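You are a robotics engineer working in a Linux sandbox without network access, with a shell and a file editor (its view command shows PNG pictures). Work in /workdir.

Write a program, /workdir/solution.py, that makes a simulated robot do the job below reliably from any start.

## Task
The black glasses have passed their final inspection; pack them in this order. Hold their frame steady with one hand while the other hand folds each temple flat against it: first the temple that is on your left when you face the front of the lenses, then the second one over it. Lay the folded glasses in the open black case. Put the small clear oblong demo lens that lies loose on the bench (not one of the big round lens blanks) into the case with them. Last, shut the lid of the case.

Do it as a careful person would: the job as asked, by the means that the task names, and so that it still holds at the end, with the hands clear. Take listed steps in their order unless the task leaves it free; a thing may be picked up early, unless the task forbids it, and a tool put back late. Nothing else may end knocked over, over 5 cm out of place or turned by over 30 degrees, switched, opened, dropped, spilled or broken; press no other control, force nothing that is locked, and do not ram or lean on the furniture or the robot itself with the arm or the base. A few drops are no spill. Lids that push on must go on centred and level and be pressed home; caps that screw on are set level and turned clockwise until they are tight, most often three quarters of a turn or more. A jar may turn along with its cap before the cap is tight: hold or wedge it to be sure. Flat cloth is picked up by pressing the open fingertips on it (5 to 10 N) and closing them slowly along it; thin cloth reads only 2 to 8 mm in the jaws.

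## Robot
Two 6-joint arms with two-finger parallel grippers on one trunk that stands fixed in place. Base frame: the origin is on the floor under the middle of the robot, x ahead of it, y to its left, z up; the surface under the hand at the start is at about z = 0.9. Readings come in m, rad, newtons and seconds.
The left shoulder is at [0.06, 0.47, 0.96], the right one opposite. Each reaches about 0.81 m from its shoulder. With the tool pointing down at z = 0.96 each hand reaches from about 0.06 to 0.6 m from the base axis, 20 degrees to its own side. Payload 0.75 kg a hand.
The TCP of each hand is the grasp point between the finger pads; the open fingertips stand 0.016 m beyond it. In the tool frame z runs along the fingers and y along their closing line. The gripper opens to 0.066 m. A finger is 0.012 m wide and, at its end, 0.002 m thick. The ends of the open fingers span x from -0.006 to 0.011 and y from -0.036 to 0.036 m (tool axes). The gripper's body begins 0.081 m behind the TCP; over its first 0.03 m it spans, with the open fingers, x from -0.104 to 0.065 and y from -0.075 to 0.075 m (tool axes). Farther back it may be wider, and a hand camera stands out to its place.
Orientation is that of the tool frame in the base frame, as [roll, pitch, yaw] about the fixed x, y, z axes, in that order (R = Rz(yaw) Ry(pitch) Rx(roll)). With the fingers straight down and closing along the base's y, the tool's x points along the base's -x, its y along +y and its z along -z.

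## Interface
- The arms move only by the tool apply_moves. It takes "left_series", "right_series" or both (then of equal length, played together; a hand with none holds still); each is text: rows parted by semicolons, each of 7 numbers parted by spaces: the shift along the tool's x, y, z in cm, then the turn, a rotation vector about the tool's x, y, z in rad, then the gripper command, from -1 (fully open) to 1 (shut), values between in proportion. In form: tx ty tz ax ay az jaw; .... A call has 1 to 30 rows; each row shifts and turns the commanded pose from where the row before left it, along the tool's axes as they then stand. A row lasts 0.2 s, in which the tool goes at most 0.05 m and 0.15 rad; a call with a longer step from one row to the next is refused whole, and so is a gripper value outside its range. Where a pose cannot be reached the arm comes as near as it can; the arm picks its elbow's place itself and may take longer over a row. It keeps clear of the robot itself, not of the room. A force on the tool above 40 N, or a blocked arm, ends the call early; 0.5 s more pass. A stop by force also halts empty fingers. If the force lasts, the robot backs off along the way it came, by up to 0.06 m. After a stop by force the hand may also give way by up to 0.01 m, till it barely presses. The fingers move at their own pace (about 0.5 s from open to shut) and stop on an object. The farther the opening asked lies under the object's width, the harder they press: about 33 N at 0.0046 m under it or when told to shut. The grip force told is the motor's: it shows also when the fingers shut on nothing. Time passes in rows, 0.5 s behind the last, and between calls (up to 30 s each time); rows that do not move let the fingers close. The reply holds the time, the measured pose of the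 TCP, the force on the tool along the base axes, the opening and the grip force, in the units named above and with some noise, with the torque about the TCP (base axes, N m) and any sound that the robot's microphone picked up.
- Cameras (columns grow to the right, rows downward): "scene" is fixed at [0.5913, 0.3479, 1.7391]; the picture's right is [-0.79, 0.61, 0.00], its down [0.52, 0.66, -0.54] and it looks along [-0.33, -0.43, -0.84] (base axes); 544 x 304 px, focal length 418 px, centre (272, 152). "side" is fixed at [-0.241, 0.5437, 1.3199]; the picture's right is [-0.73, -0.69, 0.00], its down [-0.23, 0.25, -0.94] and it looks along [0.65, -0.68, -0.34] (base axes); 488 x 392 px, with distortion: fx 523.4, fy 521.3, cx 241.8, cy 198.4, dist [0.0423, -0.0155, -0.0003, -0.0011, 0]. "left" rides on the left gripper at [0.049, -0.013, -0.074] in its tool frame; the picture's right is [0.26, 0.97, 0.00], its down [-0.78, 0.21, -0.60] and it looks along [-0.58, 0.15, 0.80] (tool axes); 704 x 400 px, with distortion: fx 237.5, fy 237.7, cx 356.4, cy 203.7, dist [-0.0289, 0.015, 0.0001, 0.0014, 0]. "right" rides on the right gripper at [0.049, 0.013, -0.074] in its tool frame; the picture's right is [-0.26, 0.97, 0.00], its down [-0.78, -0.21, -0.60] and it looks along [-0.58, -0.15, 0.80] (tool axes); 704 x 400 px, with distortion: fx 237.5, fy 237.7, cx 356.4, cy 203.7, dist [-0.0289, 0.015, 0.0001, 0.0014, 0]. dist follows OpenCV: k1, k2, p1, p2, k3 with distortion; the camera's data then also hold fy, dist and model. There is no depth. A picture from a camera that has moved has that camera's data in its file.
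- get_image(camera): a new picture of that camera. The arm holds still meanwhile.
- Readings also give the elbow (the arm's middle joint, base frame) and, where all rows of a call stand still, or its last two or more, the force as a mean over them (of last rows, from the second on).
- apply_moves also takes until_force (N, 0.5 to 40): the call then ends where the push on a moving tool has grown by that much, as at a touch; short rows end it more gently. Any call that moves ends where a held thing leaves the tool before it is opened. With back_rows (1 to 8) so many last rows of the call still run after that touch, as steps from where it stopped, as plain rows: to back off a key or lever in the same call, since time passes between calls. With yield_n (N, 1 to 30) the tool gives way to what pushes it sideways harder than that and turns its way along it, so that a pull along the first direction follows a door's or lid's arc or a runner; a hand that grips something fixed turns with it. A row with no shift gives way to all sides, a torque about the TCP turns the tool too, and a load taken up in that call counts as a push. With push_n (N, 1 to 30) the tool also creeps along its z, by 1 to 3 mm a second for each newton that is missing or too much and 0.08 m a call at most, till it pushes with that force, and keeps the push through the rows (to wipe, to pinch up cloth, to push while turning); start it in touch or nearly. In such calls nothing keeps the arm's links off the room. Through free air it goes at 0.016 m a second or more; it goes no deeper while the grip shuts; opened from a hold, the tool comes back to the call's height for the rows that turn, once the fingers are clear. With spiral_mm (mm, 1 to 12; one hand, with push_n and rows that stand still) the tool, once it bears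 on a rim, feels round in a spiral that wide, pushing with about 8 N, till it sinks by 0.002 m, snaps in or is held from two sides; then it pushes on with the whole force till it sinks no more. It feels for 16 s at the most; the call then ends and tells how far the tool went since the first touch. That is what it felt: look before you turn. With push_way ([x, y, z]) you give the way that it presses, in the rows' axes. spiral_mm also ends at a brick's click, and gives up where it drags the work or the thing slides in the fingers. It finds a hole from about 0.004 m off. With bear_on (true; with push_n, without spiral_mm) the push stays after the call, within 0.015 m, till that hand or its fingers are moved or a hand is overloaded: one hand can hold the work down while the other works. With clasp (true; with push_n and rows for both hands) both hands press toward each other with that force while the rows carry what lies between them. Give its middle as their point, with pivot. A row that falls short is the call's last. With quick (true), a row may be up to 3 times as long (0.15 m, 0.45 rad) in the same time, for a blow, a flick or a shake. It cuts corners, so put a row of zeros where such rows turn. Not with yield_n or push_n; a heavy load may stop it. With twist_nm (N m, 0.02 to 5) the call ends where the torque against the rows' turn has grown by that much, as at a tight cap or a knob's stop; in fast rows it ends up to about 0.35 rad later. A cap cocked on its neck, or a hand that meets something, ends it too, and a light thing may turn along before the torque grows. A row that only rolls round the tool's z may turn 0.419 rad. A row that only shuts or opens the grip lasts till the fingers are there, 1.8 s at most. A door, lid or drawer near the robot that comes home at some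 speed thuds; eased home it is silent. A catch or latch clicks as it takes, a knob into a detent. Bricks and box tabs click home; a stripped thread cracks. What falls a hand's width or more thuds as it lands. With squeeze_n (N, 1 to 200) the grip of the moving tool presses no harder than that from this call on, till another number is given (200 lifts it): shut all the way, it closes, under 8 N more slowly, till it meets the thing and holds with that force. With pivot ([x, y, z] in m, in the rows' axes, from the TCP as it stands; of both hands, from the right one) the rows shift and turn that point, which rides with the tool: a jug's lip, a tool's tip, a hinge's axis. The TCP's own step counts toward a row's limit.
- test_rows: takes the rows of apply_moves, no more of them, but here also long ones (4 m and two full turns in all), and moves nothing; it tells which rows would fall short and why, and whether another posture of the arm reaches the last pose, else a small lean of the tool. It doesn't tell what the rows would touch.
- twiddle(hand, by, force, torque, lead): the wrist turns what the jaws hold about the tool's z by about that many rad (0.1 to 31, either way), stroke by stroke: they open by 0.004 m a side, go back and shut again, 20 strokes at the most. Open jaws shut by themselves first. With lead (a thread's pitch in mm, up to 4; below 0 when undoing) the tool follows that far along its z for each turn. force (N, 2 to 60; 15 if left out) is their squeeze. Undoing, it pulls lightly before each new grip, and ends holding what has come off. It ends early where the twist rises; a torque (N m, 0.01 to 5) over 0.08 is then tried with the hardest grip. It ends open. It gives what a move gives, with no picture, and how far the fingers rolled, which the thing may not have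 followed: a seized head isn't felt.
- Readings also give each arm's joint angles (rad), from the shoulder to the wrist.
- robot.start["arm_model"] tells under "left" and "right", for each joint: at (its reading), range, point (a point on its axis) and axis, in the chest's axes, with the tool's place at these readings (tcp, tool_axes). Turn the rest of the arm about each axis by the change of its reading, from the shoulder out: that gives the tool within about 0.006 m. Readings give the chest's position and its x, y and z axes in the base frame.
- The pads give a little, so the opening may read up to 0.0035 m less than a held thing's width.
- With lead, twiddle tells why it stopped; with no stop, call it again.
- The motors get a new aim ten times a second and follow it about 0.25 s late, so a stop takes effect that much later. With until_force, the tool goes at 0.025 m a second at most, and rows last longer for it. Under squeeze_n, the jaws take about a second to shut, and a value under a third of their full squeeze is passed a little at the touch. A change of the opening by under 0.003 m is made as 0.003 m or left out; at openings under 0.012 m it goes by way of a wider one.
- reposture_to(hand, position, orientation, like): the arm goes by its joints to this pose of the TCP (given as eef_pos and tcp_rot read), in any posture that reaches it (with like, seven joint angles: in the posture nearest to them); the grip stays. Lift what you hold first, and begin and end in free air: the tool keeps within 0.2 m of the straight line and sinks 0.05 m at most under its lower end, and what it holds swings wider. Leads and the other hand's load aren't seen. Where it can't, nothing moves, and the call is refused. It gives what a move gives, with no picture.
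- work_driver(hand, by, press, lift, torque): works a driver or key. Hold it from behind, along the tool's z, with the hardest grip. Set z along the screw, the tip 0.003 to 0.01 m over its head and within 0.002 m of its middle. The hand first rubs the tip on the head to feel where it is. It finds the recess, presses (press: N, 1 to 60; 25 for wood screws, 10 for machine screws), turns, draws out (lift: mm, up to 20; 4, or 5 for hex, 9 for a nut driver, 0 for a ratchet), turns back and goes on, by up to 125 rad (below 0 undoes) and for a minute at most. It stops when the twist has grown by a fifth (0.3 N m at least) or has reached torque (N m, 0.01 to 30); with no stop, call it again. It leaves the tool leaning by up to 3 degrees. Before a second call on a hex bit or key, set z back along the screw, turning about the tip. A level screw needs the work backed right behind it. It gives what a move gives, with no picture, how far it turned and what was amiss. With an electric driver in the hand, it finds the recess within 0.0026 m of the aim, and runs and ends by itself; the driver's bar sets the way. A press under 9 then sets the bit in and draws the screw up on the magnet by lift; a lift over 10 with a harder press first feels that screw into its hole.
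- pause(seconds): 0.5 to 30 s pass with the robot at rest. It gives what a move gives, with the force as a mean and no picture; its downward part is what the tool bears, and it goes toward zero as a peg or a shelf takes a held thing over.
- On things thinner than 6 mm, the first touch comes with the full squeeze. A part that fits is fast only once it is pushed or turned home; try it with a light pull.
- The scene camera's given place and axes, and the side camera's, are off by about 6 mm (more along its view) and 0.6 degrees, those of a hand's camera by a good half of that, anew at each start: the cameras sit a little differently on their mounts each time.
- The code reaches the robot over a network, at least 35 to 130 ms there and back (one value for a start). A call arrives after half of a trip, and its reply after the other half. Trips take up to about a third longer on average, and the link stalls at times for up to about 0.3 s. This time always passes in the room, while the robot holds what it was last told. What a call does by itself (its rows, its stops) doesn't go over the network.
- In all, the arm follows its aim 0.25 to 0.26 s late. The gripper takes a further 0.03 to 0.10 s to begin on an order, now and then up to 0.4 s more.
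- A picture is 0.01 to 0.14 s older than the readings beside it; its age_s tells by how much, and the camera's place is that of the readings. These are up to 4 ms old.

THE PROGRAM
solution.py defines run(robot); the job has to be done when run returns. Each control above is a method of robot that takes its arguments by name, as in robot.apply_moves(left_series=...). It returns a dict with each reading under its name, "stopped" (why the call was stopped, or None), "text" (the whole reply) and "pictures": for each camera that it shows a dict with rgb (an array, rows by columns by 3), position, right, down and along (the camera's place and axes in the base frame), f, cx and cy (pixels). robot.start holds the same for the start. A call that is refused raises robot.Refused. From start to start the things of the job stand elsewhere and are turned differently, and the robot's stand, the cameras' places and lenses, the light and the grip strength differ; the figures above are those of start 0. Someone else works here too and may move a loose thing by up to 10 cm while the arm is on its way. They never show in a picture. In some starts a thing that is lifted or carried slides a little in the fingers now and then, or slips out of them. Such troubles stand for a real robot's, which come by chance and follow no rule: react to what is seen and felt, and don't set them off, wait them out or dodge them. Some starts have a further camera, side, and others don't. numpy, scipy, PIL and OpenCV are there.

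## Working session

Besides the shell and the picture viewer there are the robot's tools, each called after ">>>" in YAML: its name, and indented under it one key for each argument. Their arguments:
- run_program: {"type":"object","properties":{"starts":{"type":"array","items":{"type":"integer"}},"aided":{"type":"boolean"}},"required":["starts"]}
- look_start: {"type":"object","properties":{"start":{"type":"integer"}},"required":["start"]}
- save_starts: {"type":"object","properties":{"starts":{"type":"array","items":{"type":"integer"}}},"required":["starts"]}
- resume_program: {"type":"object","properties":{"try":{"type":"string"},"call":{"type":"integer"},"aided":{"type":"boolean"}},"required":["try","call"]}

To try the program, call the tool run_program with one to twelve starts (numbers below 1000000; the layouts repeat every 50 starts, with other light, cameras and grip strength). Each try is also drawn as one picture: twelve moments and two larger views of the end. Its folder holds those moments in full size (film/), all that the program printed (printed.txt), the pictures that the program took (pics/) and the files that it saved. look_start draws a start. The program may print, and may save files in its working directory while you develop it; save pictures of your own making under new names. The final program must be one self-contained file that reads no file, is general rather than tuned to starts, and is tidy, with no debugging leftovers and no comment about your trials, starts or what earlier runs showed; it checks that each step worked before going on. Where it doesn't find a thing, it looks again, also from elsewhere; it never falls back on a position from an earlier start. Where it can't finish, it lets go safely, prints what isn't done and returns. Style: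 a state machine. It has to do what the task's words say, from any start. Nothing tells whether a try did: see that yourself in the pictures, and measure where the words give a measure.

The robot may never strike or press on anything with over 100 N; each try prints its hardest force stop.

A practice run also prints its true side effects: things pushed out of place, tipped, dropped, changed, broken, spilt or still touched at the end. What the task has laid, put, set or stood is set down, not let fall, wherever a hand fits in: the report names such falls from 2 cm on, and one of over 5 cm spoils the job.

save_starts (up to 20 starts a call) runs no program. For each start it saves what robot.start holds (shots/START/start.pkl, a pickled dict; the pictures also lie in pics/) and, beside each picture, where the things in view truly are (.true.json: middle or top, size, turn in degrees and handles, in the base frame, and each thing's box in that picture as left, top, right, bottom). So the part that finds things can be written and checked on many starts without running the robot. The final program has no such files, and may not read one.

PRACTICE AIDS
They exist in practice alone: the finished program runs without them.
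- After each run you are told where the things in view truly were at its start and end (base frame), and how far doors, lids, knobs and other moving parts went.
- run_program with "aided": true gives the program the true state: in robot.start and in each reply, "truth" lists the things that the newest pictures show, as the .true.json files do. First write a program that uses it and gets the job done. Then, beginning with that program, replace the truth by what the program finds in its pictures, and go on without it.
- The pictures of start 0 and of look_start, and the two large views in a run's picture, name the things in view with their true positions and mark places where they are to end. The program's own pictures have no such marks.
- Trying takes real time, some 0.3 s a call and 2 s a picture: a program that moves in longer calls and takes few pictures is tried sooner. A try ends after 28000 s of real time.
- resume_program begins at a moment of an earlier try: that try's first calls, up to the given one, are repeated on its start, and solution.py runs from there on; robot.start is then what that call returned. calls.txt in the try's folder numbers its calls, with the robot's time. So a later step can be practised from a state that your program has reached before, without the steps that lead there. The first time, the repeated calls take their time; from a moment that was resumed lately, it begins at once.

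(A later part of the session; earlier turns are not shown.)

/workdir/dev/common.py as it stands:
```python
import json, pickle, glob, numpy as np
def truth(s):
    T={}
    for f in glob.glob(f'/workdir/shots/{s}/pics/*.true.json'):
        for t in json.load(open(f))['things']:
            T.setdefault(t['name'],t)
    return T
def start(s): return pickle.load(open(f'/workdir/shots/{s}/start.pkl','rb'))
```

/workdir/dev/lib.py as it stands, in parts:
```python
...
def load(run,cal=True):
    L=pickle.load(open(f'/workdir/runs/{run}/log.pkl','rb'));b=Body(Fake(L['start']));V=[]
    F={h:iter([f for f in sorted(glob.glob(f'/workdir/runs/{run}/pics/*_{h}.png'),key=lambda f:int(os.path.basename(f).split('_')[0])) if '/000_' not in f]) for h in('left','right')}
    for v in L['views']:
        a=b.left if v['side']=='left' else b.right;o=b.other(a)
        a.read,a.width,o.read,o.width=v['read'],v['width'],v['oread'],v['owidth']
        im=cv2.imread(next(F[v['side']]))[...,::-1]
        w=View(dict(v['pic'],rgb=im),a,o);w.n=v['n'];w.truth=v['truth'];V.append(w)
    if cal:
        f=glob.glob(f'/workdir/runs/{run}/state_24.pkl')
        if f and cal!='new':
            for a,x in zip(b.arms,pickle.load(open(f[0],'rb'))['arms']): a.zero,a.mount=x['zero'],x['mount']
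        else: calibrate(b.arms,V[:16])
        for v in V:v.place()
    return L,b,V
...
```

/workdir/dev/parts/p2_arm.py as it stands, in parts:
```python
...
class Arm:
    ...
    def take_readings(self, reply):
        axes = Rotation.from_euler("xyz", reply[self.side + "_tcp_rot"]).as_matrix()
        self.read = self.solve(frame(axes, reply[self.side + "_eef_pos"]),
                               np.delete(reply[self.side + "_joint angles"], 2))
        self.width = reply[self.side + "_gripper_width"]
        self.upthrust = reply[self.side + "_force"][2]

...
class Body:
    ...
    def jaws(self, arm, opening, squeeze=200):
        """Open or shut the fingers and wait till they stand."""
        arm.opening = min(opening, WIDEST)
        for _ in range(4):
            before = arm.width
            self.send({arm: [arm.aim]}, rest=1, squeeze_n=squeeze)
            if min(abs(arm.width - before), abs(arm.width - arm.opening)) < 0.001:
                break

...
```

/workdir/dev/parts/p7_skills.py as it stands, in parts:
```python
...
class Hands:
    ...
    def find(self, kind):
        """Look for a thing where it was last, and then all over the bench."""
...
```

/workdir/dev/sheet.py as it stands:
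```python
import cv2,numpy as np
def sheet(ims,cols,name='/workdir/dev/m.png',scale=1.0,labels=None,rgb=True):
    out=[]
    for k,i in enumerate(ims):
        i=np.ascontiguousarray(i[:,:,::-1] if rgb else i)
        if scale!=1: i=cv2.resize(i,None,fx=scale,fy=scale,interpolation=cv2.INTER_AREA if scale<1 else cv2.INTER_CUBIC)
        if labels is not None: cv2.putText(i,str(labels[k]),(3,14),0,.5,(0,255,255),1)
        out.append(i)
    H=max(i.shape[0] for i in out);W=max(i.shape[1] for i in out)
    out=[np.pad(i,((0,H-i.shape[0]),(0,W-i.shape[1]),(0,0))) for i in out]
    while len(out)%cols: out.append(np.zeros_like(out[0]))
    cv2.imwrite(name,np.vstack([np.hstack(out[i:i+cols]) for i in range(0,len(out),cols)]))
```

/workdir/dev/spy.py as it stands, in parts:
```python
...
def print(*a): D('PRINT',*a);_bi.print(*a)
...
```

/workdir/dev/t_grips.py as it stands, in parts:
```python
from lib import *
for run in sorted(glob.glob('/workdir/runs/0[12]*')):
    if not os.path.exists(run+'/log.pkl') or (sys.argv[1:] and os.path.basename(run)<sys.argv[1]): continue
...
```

View /workdir/dev/m.png

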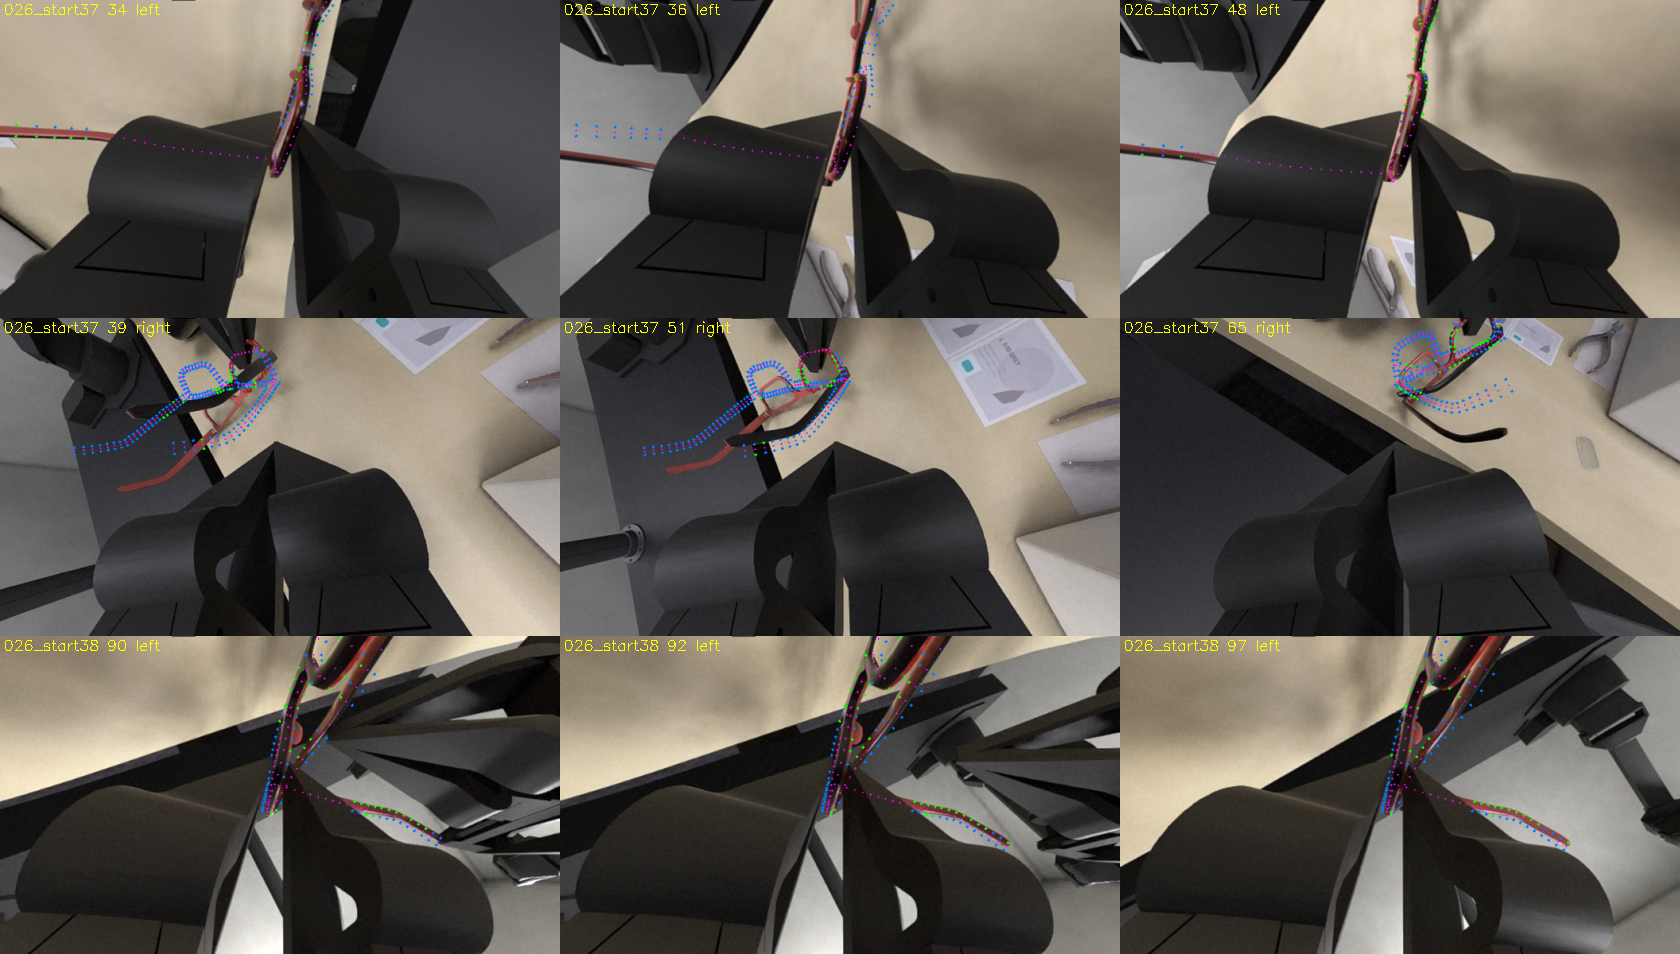

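```bash
cd /workdir/dev; python3 - <<'E'
from lib import *
for run in sorted(glob.glob('/workdir/runs/0[12]*')):
    if not os.path.exists(run+'/log.pkl'): continue
    try: L=pickle.load(open(run+'/log.pkl','rb'));log=L['log']
    except Exception: continue
    for i,e in enumerate(log):
        if len(e)<5: break
        n,name,k,r,T=e
        if r.get('stopped') and 'left the tool' in r['stopped']:
            side='left' if '(left' in r['stopped'] else 'right'
            j=max(j for j in range(i) if 'squeeze_n' in log[j][2]);r0=log[j][3]
            P=np.array([log[m][3][side+'_eef_pos'] for m in range(j,i+1) if side+'_eef_pos' in log[m][3]])
            print(os.path.basename(run),n,side,'squeeze',log[j][2]['squeeze_n'],'dt %.1f'%(r['time_s']-r0['time_s']),'rise %.3f'%(P[-1,2]-P[0,2]),'path %.3f'%norm(np.diff(P,axis=0),axis=1).sum(),'w',r[side+'_gripper_width'],r['text'][r['text'].find('heard'):][:30] if 'heard' in r['text'] else '')
E
grep -h " load Glasses" ../runs/02*/trace.txt | sed -E 's/.*err \[(.*)\] tilt ([0-9]+)\/([0-9]+)/\2 \3/' | awk '{d=$1-$2; if(d<0)d=-d; c[int(d)]++} END{for(k in c) print k,c[k]}' | sort -n | tr '\n' ';'
```

```text
016_start1 527 left squeeze 200 dt 1.9 rise 0.030 path 0.030 w 0.0 
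017_start3 117 right squeeze 14 dt 3.9 rise 0.076 path 0.253 w 0.0 
022_start5 265 right squeeze 14 dt 4.5 rise 0.044 path 0.053 w 0.027 
022_start5 350 left squeeze 14 dt 84.3 rise 0.071 path 1.866 w 0.0107 
023_start12 375 right squeeze 14 dt 1.6 rise 0.013 path 0.014 w 0.0155 
023_start12 394 right squeeze 14 dt 1.9 rise 0.013 path 0.015 w 0.0 
024_start18 136 left squeeze 14 dt 4.7 rise 0.148 path 0.201 w 0.0273 
025_start28 93 right squeeze 14 dt 3.7 rise 0.066 path 0.185 w 0.0 
025_start28 129 left squeeze 14 dt 6.2 rise 0.191 path 0.359 w 0.0273 
026_start32 97 right squeeze 14 dt 2.0 rise 0.032 path 0.032 w 0.0192 
026_start35 96 right squeeze 14 dt 4.0 rise 0.056 path 0.124 w 0.0 
026_start38 57 left squeeze 200 dt 1.9 rise 0.029 path 0.029 w 0.0 
0 106;1 133;2 31;3 5;4 3;5 3;6 4;7 1;12 2;
```

```bash
cd /workdir; ls; ls dev dev/parts; wc -l dev/parts/*; cat dev/mk.sh
```

```text
__pycache__
dev
pics
runs
shots
solution.py
start0
dev:
V0.pkl
V3.pkl
V8.pkl
apex.py
ba.py
cal.py
common.py
ed.py
errfit.py
fit_case.py
fit_case2.py
fit_gl.py
fit_lens.py
fitg.py
gl0.npy
gl8.npy
gp.npy
grip.py
hull.py
kin.py
lagfit.py
lib.py
m.png
m2.png
mk.sh
ortho_case.py
parts
parts_v0
parts_v1
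parts_v2
parts_v3
probe1.py
probe2.py
probe3.py
probe4.py
probe5.py
probe6.py
probe_common.py
room.py
room0.pkl
sheet.py
spy.py
station.py
station2.py
survey_design.py
t_c.py
t_calls.py
t_dbg.py
t_fall.py
t_fit.py
t_fold.py
t_force.py
t_grips.py
t_in.py
t_lid.py
t_lidreach.py
t_map.py
t_pack.py
t_plan.py
t_real.py
t_search.py
t_survey.py
t_survey2.py
t_survey3.py
t_temple.py
t_temple_data.py
t_tip.py
t_x.py
tr.sh
vol.py
x_brisk.py
x_lens.py
x_lid.py

dev/parts:
p1_geometry.py
p2_arm.py
p3_camera.py
p4_room.py
p5_things.py
p6_planner.py
p7_skills.py
p8_job.py
  127 dev/parts/p1_geometry.py
  246 dev/parts/p2_arm.py
  185 dev/parts/p3_camera.py
   76 dev/parts/p4_room.py
  381 dev/parts/p5_things.py
  450 dev/parts/p6_planner.py
  325 dev/parts/p7_skills.py
  199 dev/parts/p8_job.py
 1989 total
#!/bin/bash
# mk.sh [run call [exp.py]] : traced build;  mk.sh final : the clean program
cd /workdir/dev
if [ "$1" = final ]; then cat parts/p* > ../solution.py; else cat parts/p* spy.py $3 > ../solution.py; [ -n "$2" ] && echo "RESUME=('$1',$2)" >> ../solution.py; fi
python3 -m py_compile ../solution.py
```

```bash
cd /workdir/dev/parts; cat p1_geometry* p2_arm* p3_camera*
```

```text
"""Fold a pair of glasses, pack them and a demo lens into their case, and shut the lid.

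The arms first survey the bench and calibrate themselves from those pictures. Each thing is
found by fitting its shape to the hand cameras' pictures, and is fitted again from close by
before and after it is handled. The job itself is the state machine at the end of the file.
"""
import collections
import copy
import enum
import itertools

import cv2
import numpy as np
from numpy import radians as rad
from numpy.linalg import norm
from scipy import ndimage
from scipy.interpolate import CubicSpline
from scipy.spatial import cKDTree
from scipy.spatial.transform import Rotation


class Setback(Exception):
    """A step did not work out; the state machine decides how to go on."""


class Blocked(Setback):
    """There is no room for a step, as far as is known."""


# ---------------------------------------------------------------- geometry

UP = np.array([0.0, 0.0, 1.0])
DOWN = np.diag([-1.0, 1.0, -1.0])  # tool axes with the fingers straight down
MIRROR = np.diag([1.0, -1, 1, 1])  # from the robot's left side to its right


def rx(a):
    c, s = np.cos(a), np.sin(a)
    return np.array([[1, 0, 0], [0, c, -s], [0, s, c]])


def ry(a):
    c, s = np.cos(a), np.sin(a)
    return np.array([[c, 0, s], [0, 1, 0], [-s, 0, c]])


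def rz(a):
    c, s = np.cos(a), np.sin(a)
    return np.array([[c, -s, 0], [s, c, 0], [0, 0, 1]])


def turn(vector):
    return cv2.Rodrigues(np.array(vector, float))[0]


def turn_of(axes):
    return Rotation.from_matrix(axes[:3, :3]).as_rotvec()


def frame(axes=np.eye(3), origin=(0, 0, 0)):
    pose = np.eye(4)
    pose[:3, :3], pose[:3, 3] = axes, origin
    return pose


def inverse(pose):
    return frame(pose[:3, :3].T, -pose[:3, :3].T @ pose[:3, 3])


def carry(pose, points):
    """Points given in a frame, in the axes that the frame itself is given in."""
    return np.asarray(points) @ pose[:3, :3].T + pose[:3, 3]


def shifted(pose, by):
    return frame(pose[:3, :3], pose[:3, 3] + by)


def backed(pose, by):
    """A tool pose drawn back along the fingers."""
    return shifted(pose, -by * pose[:3, 2])


def about(axes, point):
    """The turn by these axes round a point."""
    return frame(axes, point - axes @ point)


def apart(a, b):
    """Distance and angle between two poses."""
    return norm(a[:3, 3] - b[:3, 3]), norm(turn_of(a[:3, :3].T @ b[:3, :3]))


def between(a, b, share):
    """The pose that lies some share of the way from a to b."""
    spin = turn_of(a[:3, :3].T @ b[:3, :3])
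    return frame(a[:3, :3] @ turn(spin * share), a[:3, 3] + (b[:3, 3] - a[:3, 3]) * share)


def straight(a, b, step, angle=0.1):
    """Poses on the straight way from a (left out) to b."""
    distance, swing = apart(a, b)
    count = int(max(1, np.ceil(distance / step), np.ceil(swing / angle)))
    return [between(a, b, share) for share in np.arange(1, count + 1) / count]


def unit(vectors):
    return vectors / np.maximum(norm(vectors, axis=-1, keepdims=True), 1e-12)


def wrap(angle):
    return (angle + np.pi) % (2 * np.pi) - np.pi


def heading(pose):
    return np.arctan2(pose[1, 0], pose[0, 0])


def curve(knots, count, closed=False):
    """Evenly spaced points on a smooth curve through knots given in millimetres."""
    knots = np.array(knots + knots[:1] if closed else knots, float) / 1000
    spline = CubicSpline(np.linspace(0, 1, len(knots)), knots,
                         bc_type="periodic" if closed else "natural")
    dense = spline(np.linspace(0, 1, 400))
    run = np.r_[0, np.cumsum(norm(np.diff(dense, axis=0), axis=1))]
    at = np.linspace(0, run[-1], count, endpoint=not closed)
    return np.column_stack([np.interp(at, run, column) for column in dense.T])


# ---------------------------------------------------------------- the arms

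UPPER_ARM, UPPER_BEND, FOREARM, HAND = np.hypot(0.3, 0.06), np.arctan2(0.06, 0.3), 0.3, 0.2
TIP = 0.0163  # the fingertips stand this far beyond the TCP
TIPS = np.array([0.003, 0, TIP])  # the point midway between them
WIDEST = 0.066
# Joint ranges used here: inside the hard limits, and away from a straight elbow or wrist.
LOWEST = np.array([-2.9, -1.6, 0.66, -1.9, 0.33, -2.93])
HIGHEST = np.array([2.9, 1.15, 2.9, 1.9, 2.1, 2.93])
FINGER_BALLS = np.array([[0.002, 0.003, 0.009, 0.007], [0.001, 0.006, -0.002, 0.011],
                         [-0.001, 0.009, -0.017, 0.016], [-0.003, 0.012, -0.035, 0.022],
                         [-0.005, 0.015, -0.056, 0.030]])
BODY_BALLS = np.array(
    [[x, y, -0.091, 0.021] for x in (-0.019, 0.011) for y in np.linspace(-0.06, 0.06, 6)]
    + [[0.05, 0.013, -0.077, 0.014], [0.05, -0.013, -0.077, 0.014], [-0.045, 0, -0.108, 0.02],
       [-0.076, 0.008, -0.103, 0.029], [-0.076, -0.008, -0.103, 0.029]]
    + [[-0.005, 0, z, 0.035] for z in (-0.125, -0.15, -0.175, -0.2)])
FINGERS = 2 * len(FINGER_BALLS)


class Arm:
    """One arm: its kinematics, its calibration, and where it is and is aimed."""

    def __init__(self, side, start):
        self.side = side
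        model = start["arm_model"][side]
        self.shoulder = np.add(start["chest position"], model["point"][1])
        self.signs = np.array([-1.0, 1, 1, -1, 1, -1]) if side == "left" else np.ones(6)
        self.zero = np.zeros(6)  # what the true joint angles have over the read ones
        self.take_readings(start)
        self.aim_here()
        self.opening = WIDEST
        self.told_mount = inverse(self.forward(self.read)) @ camera_pose(start["pictures"][side])
        self.mount = self.told_mount

    def take_readings(self, reply):
        axes = Rotation.from_euler("xyz", reply[self.side + "_tcp_rot"]).as_matrix()
        self.read = self.solve(frame(axes, reply[self.side + "_eef_pos"]),
                               np.delete(reply[self.side + "_joint angles"], 2))
        self.width = reply[self.side + "_gripper_width"]
        self.upthrust = reply[self.side + "_force"][2]

    def aim_here(self):
        """Note that the command now lies where the arm is."""
        self.aim = self.read.copy()
        self.bias = -self.sag(self.joints)
        self.sense = np.zeros(6)  # the way that each joint last moved

    @property
    def joints(self):
        return self.read + self.zero

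    @property
    def pose(self):
        return self.forward(self.joints)

    def chain(self, joints):
        """The elbow's place, the wrist's place and the tool's pose."""
        q = joints * self.signs
        waist = rz(q[0])
        elbow = self.shoulder + (waist @ ry(q[1] + UPPER_BEND))[:, 2] * UPPER_ARM
        axes = waist @ ry(q[1] + q[2])
        wrist = elbow + axes[:, 2] * FOREARM
        axes = axes @ rz(q[3]) @ ry(q[4]) @ rz(q[5])
        return elbow, wrist, frame(axes, wrist + axes[:, 2] * HAND)

    def forward(self, joints):
        return self.chain(joints)[2]

    def solve(self, pose, near=None):
        """Joint angles for a pose; one that is too far off gives a straight elbow."""
        x, y, z = pose[:3, 3] - pose[:3, 2] * HAND - self.shoulder
        out = np.hypot(x, y)
        span = np.hypot(out, z)
        cosine = (UPPER_ARM ** 2 + span ** 2 - FOREARM ** 2) / (2 * UPPER_ARM * span)
        waist = np.arctan2(y, x)
        upper = np.arctan2(out, z) - np.arccos(min(cosine, 1.0))
        fore = np.arctan2(out - UPPER_ARM * np.sin(upper), z - UPPER_ARM * np.cos(upper))
        w = (rz(waist) @ ry(fore)).T @ pose[:3, :3]
        q = self.signs * [waist, upper - UPPER_BEND, fore - upper + UPPER_BEND,
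                          np.arctan2(w[1, 2], w[0, 2]), np.arccos(np.clip(w[2, 2], -1, 1)),
                          np.arctan2(w[2, 1], -w[2, 0])]
        return q if near is None else near + wrap(q - near)

    def trace(self, poses):
        """Joint angles for a run of poses; no joint jumps by a whole turn."""
        return list(np.unwrap([self.solve(pose) for pose in poses], axis=0))

    def in_reach(self, pose):
        """The pose, leant toward the shoulder about the fingertips as far as the reach asks."""
        tips = carry(pose, TIPS)
        axis = unit(np.cross(tips - self.shoulder, UP))
        for angle in rad(np.arange(0, 40, 2)):
            leant = about(turn(axis * angle), tips) @ pose
            if self.solve(leant)[2] > LOWEST[2] + 0.1:
                return leant
        return pose

    def balls(self, joints, width):
        """Balls (x, y, z, radius) that cover the fingers, the hand and the forearm."""
        elbow, wrist, pose = self.chain(joints)
        finger = FINGER_BALLS + [0, width / 2, 0, 0]
        hand = np.vstack([finger, finger * [1, -1, 1, 1], BODY_BALLS])
        hand[:, :3] = carry(pose, hand[:, :3])
        forearm = [[*(wrist + (elbow - wrist) * t), 0.035] for t in (0.12, 0.25, 0.4, 0.6)]
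        return np.vstack([hand, forearm])

    def sag(self, joints):
        """How far the aim has to lead each joint to bear the arm's weight."""
        return rad([0, 0.78 - 3.1 * self.stretch(joints), 0, 0, 0, 0])

    def friction(self, joints):
        """How far the aim has to lead each joint to keep it moving."""
        return rad([0.14, 0.42 + 1.57 * self.stretch(joints), 0.45, 0.26, 0.28, 0.32])

    @staticmethod
    def stretch(joints):
        return UPPER_ARM * np.sin(joints[1] + UPPER_BEND) + FOREARM * np.sin(joints[1] + joints[2])

    def aims_for(self, path):
        """Aims that make the soft joints follow a path of true joint angles."""
        aims, last = [], self.joints
        for joints in path:
            moved = np.abs(joints - last) > 0.0015
            self.sense = np.where(moved, np.sign(joints - last), self.sense)
            last = np.where(moved, joints, last)
            aims.append(joints - self.zero + self.bias + self.sag(joints)
                        + self.sense * self.friction(joints))
        return aims

    def learn_lag(self, weight):
        lag = self.aim - self.read - self.sag(self.joints) - self.sense * self.friction(self.joints)
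        self.bias += weight * (lag - self.bias)

    def row(self, aim):
        """The text of the row that takes the command on to this aim."""
        step = inverse(self.forward(self.aim)) @ self.forward(aim)
        self.aim = aim
        numbers = [*step[:3, 3] * 100, *turn_of(step), 1 - 2 * self.opening / WIDEST]
        return " ".join(f"{number:.5f}" for number in numbers)

    def swing(self, a, b, step=0.03, angle=0.11):
        """Joint angles from a (left out) to b, all joints moving evenly."""
        distance, swing = apart(self.forward(a), self.forward(b))
        count = int(max(1, np.ceil(distance / step), np.ceil(swing / angle),
                        np.ceil(np.abs(b - a).max() / (1.4 * angle))))
        return [a + (b - a) * t for t in np.arange(1, count + 1) / count]


def leeway(joints):
    """How far the nearest joint is from the end of its range."""
    return min((joints - LOWEST).min(), (HIGHEST - joints).min())


def gap(balls, others):
    """The least distance between two sets of balls."""
    between = norm(balls[:, None, :3] - others[None, :, :3], axis=2)
    return (between - balls[:, None, 3] - others[None, :, 3]).min()


class Body:
    """The robot: moves its arms and takes pictures."""

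    def __init__(self, robot):
        self.robot = robot
        self.left, self.right = Arm("left", robot.start), Arm("right", robot.start)
        self.arms = (self.left, self.right)
        self.clicked = False  # whether a catch has been heard

    def other(self, arm):
        return self.right if arm is self.left else self.left

    def send(self, aims, rest=0, **options):
        """Lead each arm's command through its list of aims, and then hold still for some rows."""
        steps = {arm: [] for arm in aims}
        for arm, targets in aims.items():
            for a, b in zip([arm.aim] + targets, targets):
                steps[arm] += arm.swing(a, b, 0.046, 0.14)
        count = max(len(row) for row in steps.values()) + rest
        for first in range(0, count, 30):
            numbers = range(first, min(count, first + 30))
            series = {arm.side + "_series": ";".join(arm.row(row[min(k, len(row) - 1)]) for k in numbers)
                      for arm, row in steps.items()}
            reply = self.robot.apply_moves(**series, **options)
            self.clicked |= "heard: click" in reply["text"]
            for arm in self.arms:
                arm.take_readings(reply)
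            if reply["stopped"] or any(np.abs(arm.aim - arm.read).max() > 0.12 for arm in aims):
                for arm in aims:
                    arm.aim_here()
                raise Setback(f"a move was cut short: {reply['stopped']}")

    def follow(self, paths, free=True, rest=1):
        """Move arms along paths of true joint angles; free tells that they end in free air."""
        self.send({arm: arm.aims_for(path) for arm, path in paths.items()}, rest)
        if free:
            for arm in paths:
                arm.learn_lag(0.6)

    def settle(self, arm, joints, within):
        """Work off what friction has left between the hand and where it should be."""
        goal = arm.forward(joints)
        before = None
        for _ in range(5):
            distance, angle = apart(arm.pose, goal)
            if distance + 0.02 * angle < within:
                break
            if distance > 0.009 and before is not None:
                raise Setback(f"the {arm.side} hand is held up")
            error = joints - arm.joints
            off = np.abs(error) * [0.5, 0.5, 0.35, 0.2, 0.2, 0.03] > 0.3 * within
            back = off & (np.sign(error) != arm.sense)
            stuck = np.zeros(6) if before is None else np.abs(arm.read - before) < 0.2 * np.abs(error)
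            slack = np.sign(error) * arm.friction(joints) * np.where(back, 1.7, 0.15 * stuck)
            arm.sense = np.where(off, np.sign(error), arm.sense)
            before = arm.read
            self.send({arm: [arm.aim + off * (error + slack)]}, rest=1)
        arm.learn_lag(0.6)

    def glide(self, arm, poses, step=0.02, within=None, free=True):
        """Take the tool through poses in straight lines."""
        way = []
        for a, b in zip([arm.pose] + poses, poses):
            way += straight(a, b, step, 5 * step)
        path = arm.trace([arm.pose] + way)[1:]
        if min(leeway(joints) for joints in path) < -0.09:
            raise Setback(f"the {arm.side} arm cannot go that way")
        self.follow({arm: path}, free)
        if within:
            self.settle(arm, path[-1], within)

    def jaws(self, arm, opening, squeeze=200):
        """Open or shut the fingers and wait till they stand."""
        arm.opening = min(opening, WIDEST)
        for _ in range(4):
            before = arm.width
            self.send({arm: [arm.aim]}, rest=1, squeeze_n=squeeze)
            if min(abs(arm.width - before), abs(arm.width - arm.opening)) < 0.001:
                break

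    def look(self, arm):
        picture = self.robot.get_image(camera=arm.side)["pictures"][arm.side]
        arm.read = arm.solve(camera_pose(picture) @ inverse(arm.told_mount), arm.read)
        return View(picture, arm, self.other(arm))


# ---------------------------------------------------------------- pictures

# Convex parts of a finger, as seen from the hand's camera: x, y beyond its inner tip, z.
FINGER_PARTS = [
    np.array([[-0.003, 0, TIP], [0.008, 0, TIP], [0.008, 0.002, TIP], [-0.003, 0.002, TIP],
              [-0.028, 0.003, -0.04], [0.019, 0.003, -0.04], [0.019, 0.024, -0.04], [-0.028, 0.024, -0.04]]),
    np.array([[x, y, z] for y in (0.003, 0.027) for x, z in
              ((-0.028, -0.04), (0.018, -0.037), (0.026, -0.046), (0.027, -0.056), (0.018, -0.072),
               (-0.036, -0.072))])]


def camera_pose(picture):
    u, _, v = np.linalg.svd(np.column_stack([picture["right"], picture["down"], picture["along"]]))
    return frame(u @ v, picture["position"])


def sample(image, pixels):
    """Values of a float image at fractional pixels; NaN outside it."""
    flat = pixels.reshape(-1, 2).astype(np.float32)
    padded = np.pad(flat, ((0, 256 - len(flat) % 256), (0, 0))).reshape(-1, 256, 2)
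    values = cv2.remap(image, padded, None, cv2.INTER_LINEAR, borderValue=np.nan)
    return values.ravel()[:len(flat)].reshape(pixels.shape[:-1])


def fixed(pixels):
    """Pixels in the fixed-point form that OpenCV draws with shift=3."""
    return np.round(np.clip(pixels, -4000, 4000) * 8).astype(np.int32)


class View:
    """A hand camera's picture, with the pose that it was truly taken from."""

    def __init__(self, picture, arm, other):
        self.rgb = np.ascontiguousarray(picture["rgb"][..., :3])
        self.focal = np.array([picture["f"], picture.get("fy", picture["f"])])
        self.centre = np.array([picture["cx"], picture["cy"]])
        self.bend = np.array(picture.get("dist", np.zeros(5)), float)
        self.arm, self.read, self.width = arm, arm.read, arm.width
        self.other = (other, other.read, other.width)
        self.place()

    def place(self):
        """Set the pose from the arm's calibration, and mark what the two hands hide."""
        self.tool = self.arm.forward(self.read + self.arm.zero)
        self.pose = self.tool @ self.arm.mount
        hidden = np.zeros(self.rgb.shape[:2], np.uint8)
        for part, side in itertools.product(FINGER_PARTS, (-1, 1)):
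            corners = carry(self.tool, (part + [0, self.width / 2, 0]) * [1, side, 1])
            cv2.fillConvexPoly(hidden, cv2.convexHull(fixed(self.project(corners))), 1, shift=3)
        other, read, width = self.other
        balls = other.balls(read + other.zero, width)
        centres = carry(inverse(self.pose), balls[:, :3])
        coarse = np.mgrid[2:hidden.shape[0]:4, 2:hidden.shape[1]:4][::-1]
        nearest = self.rays(coarse.reshape(2, -1).T) @ centres.T
        struck = ((nearest > 0) & ((centres ** 2).sum(1) - nearest ** 2 < balls[:, 3] ** 2)).any(1)
        hidden |= cv2.resize(struck.reshape(coarse.shape[1:]).astype(np.uint8), hidden.shape[::-1])
        self.hidden = cv2.dilate(hidden, np.ones((5, 5), np.uint8)) > 0
        self.layers = {}

    def from_frame(self, pose):
        """The same view, with its place told in another frame."""
        twin = copy.copy(self)
        twin.pose = inverse(pose) @ self.pose
        return twin

    def depth(self, points):
        return (points - self.pose[:3, 3]) @ self.pose[:3, 2]

    def project(self, points, pose=None):
        pose = self.pose if pose is None else pose
        seen = (points - pose[:3, 3]) @ pose[:3, :3]
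        flat = seen[..., :2] / np.maximum(seen[..., 2:], 1e-3)
        x, y = flat[..., 0], flat[..., 1]
        r = np.minimum(x * x + y * y, 3.5)
        k1, k2, p1, p2, k3 = self.bend
        gain = 1 + r * (k1 + r * (k2 + r * k3))
        tangential = np.clip([2 * p1 * x * y + p2 * (r + 2 * x * x), p1 * (r + 2 * y * y) + 2 * p2 * x * y], -0.1, 0.1)
        return np.stack([x * gain + tangential[0], y * gain + tangential[1]], -1) * self.focal + self.centre

    def rays(self, pixels):
        """Unit directions of pixels, in the camera's axes."""
        lens = np.array([[self.focal[0], 0, self.centre[0]], [0, self.focal[1], self.centre[1]], [0, 0, 1]])
        flat = cv2.undistortPoints(np.reshape(pixels, (-1, 1, 2)).astype(float), lens, self.bend)[:, 0]
        return unit(np.column_stack([flat, np.ones(len(flat))]))

    def layer(self, cue):
        """The picture filtered by a cue, NaN where the hands hide it."""
        if cue not in self.layers:
            self.layers[cue] = np.where(self.hidden, np.nan, cue(self)).astype(np.float32)
        return self.layers[cue]

    def sees(self, points):
        return np.isfinite(sample(self.layer(green), self.project(points))) & (self.depth(points) > 0.02)


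# ---------------------------------------------------------------- self-calibration

# Spread of the joints' zeros, the camera's place and the camera's turn, for one arm.
CALIBRATION_SPREAD = np.r_[rad([0.9, 0.4, 0.4, 2.5, 2.5, 2.5]), [0.004] * 3, rad([0.4] * 3)]


def features(view):
    grey = cv2.cvtColor(view.rgb, cv2.COLOR_RGB2GRAY)
    allowed = 1 - cv2.dilate(view.hidden.astype(np.uint8), np.ones((15, 15), np.uint8))
    sift = cv2.SIFT_create(contrastThreshold=0.012, enable_precise_upscale=True)
    points, looks = sift.detectAndCompute((255 * (grey / 255) ** 0.7).astype(np.uint8), allowed)
    if len(points) < 2:
        return np.zeros((0, 3)), np.zeros((0, 128))
    return view.rays([point.pt for point in points]), np.sqrt(looks / looks.sum(1, keepdims=True))


def matches(views):
    """Rows of (view, view, ray, ray) for the features that two views share."""
    found = [features(view) for view in views]
    rows = [np.zeros((0, 8))]
    for (i, (rays_i, looks_i)), (j, (rays_j, looks_j)) in itertools.combinations(enumerate(found), 2):
        if len(rays_i) and len(rays_j):
            unlike = np.sqrt(np.maximum(0, 2 - 2 * looks_i @ looks_j.T))
            best, two = unlike.argmin(1), np.sort(unlike, 1)[:, :2]
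            keep = (two[:, 0] < 0.8 * two[:, 1]) & (unlike.argmin(0)[best] == np.arange(len(best)))
            rows.append(np.column_stack([np.tile([i, j], (keep.sum(), 1)), rays_i[keep], rays_j[best[keep]]]))
    return np.vstack(rows)


def fingertips(views):
    """Pixels of the two open fingers' outermost corners: the fingers stay dark in all views."""
    view = views[0]
    lightest = np.max([v.rgb[..., 1] for v in views], 0).astype(np.float32)
    lightest = cv2.resize(lightest, None, fx=4, fy=4, interpolation=cv2.INTER_LINEAR)
    tips = []
    for side in (-1, 1):
        corner = np.array([0.008, side * (view.width / 2 + 0.0003), TIP])
        u, v = np.round(view.project(corner, view.arm.told_mount) * 4).astype(int)
        left, top = u - 240, max(v - 200, 0)
        patch = lightest[top:v + 320, left:u + 240]
        dark = patch < (np.percentile(patch, 5) + np.percentile(patch, 80)) / 2
        _, labels, stats, _ = cv2.connectedComponentsWithStats(dark.astype(np.uint8))
        rows, columns = np.nonzero(labels == 1 + stats[1:, cv2.CC_STAT_AREA].argmax())
        k = np.argmin(rows + 0.7 * side * columns)
        tips.append((corner, (np.array([columns[k] + left, rows[k] + top]) + 0.5) / 4 - 0.5))
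    return tips


def calibrate(arms, views):
    """Find the joints' true zeros and the cameras' true mounts; returns how many matches agree."""
    tips = {arm: [view for view in views if view.arm is arm and view.width > WIDEST - 0.003] for arm in arms}
    tips = {arm: (group[0], fingertips(group)) for arm, group in tips.items()}
    shared = matches(views)
    pairs = shared[:, :2].astype(int)

    def split(guess):
        return {arm: (part[:6], arm.told_mount @ frame(turn(part[9:]), part[6:9]))
                for arm, part in zip(arms, guess.reshape(2, 12))}

    def misfit(guess):
        parts = split(guess)
        poses = np.array([v.arm.forward(v.read + parts[v.arm][0]) @ parts[v.arm][1] for v in views])
        a = np.einsum("nij,nj->ni", poses[pairs[:, 0], :3, :3], shared[:, 2:5])
        b = np.einsum("nij,nj->ni", poses[pairs[:, 1], :3, :3], shared[:, 5:8])
        base = poses[pairs[:, 1], :3, 3] - poses[pairs[:, 0], :3, 3]
        across_a, across_b = np.cross(base, a), np.cross(base, b)
        skew = (across_a * b).sum(1) / np.sqrt((across_a ** 2 + across_b ** 2).sum(1) + 1e-12)
        off = [view.project(corner, parts[arm][1]) - pixel
               for arm, (view, corners) in tips.items() for corner, pixel in corners]
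        return np.concatenate([skew * views[0].focal[0], *off])

    guess, spread = np.zeros(24), np.tile(CALIBRATION_SPREAD, 2)
    for scale in (14, 10, 7, 5, 3.5, 2.5, 1.7, 1.2, 0.9, 0.7, 0.6, 0.6, 0.6):
        error = misfit(guess)
        slopes = np.array([(misfit(guess + 1e-5 * axis) - error) / 1e-5 for axis in np.eye(24)])
        weight = 1 / (1.5 * scale * (1 + (error / scale) ** 2)) ** 2
        weight[len(pairs):] = 1 / 0.6 ** 2
        guess -= np.linalg.solve((slopes * weight) @ slopes.T + np.diag(spread ** -2),
                                 (slopes * weight) @ error + guess / spread ** 2)
    for arm, (zero, mount) in split(guess).items():
        arm.zero, arm.mount = zero, mount
    for view in views:
        view.place()
    return int((np.abs(misfit(guess)[:len(pairs)]) < 1).sum())


def green(view):
    return view.rgb[..., 1]
```

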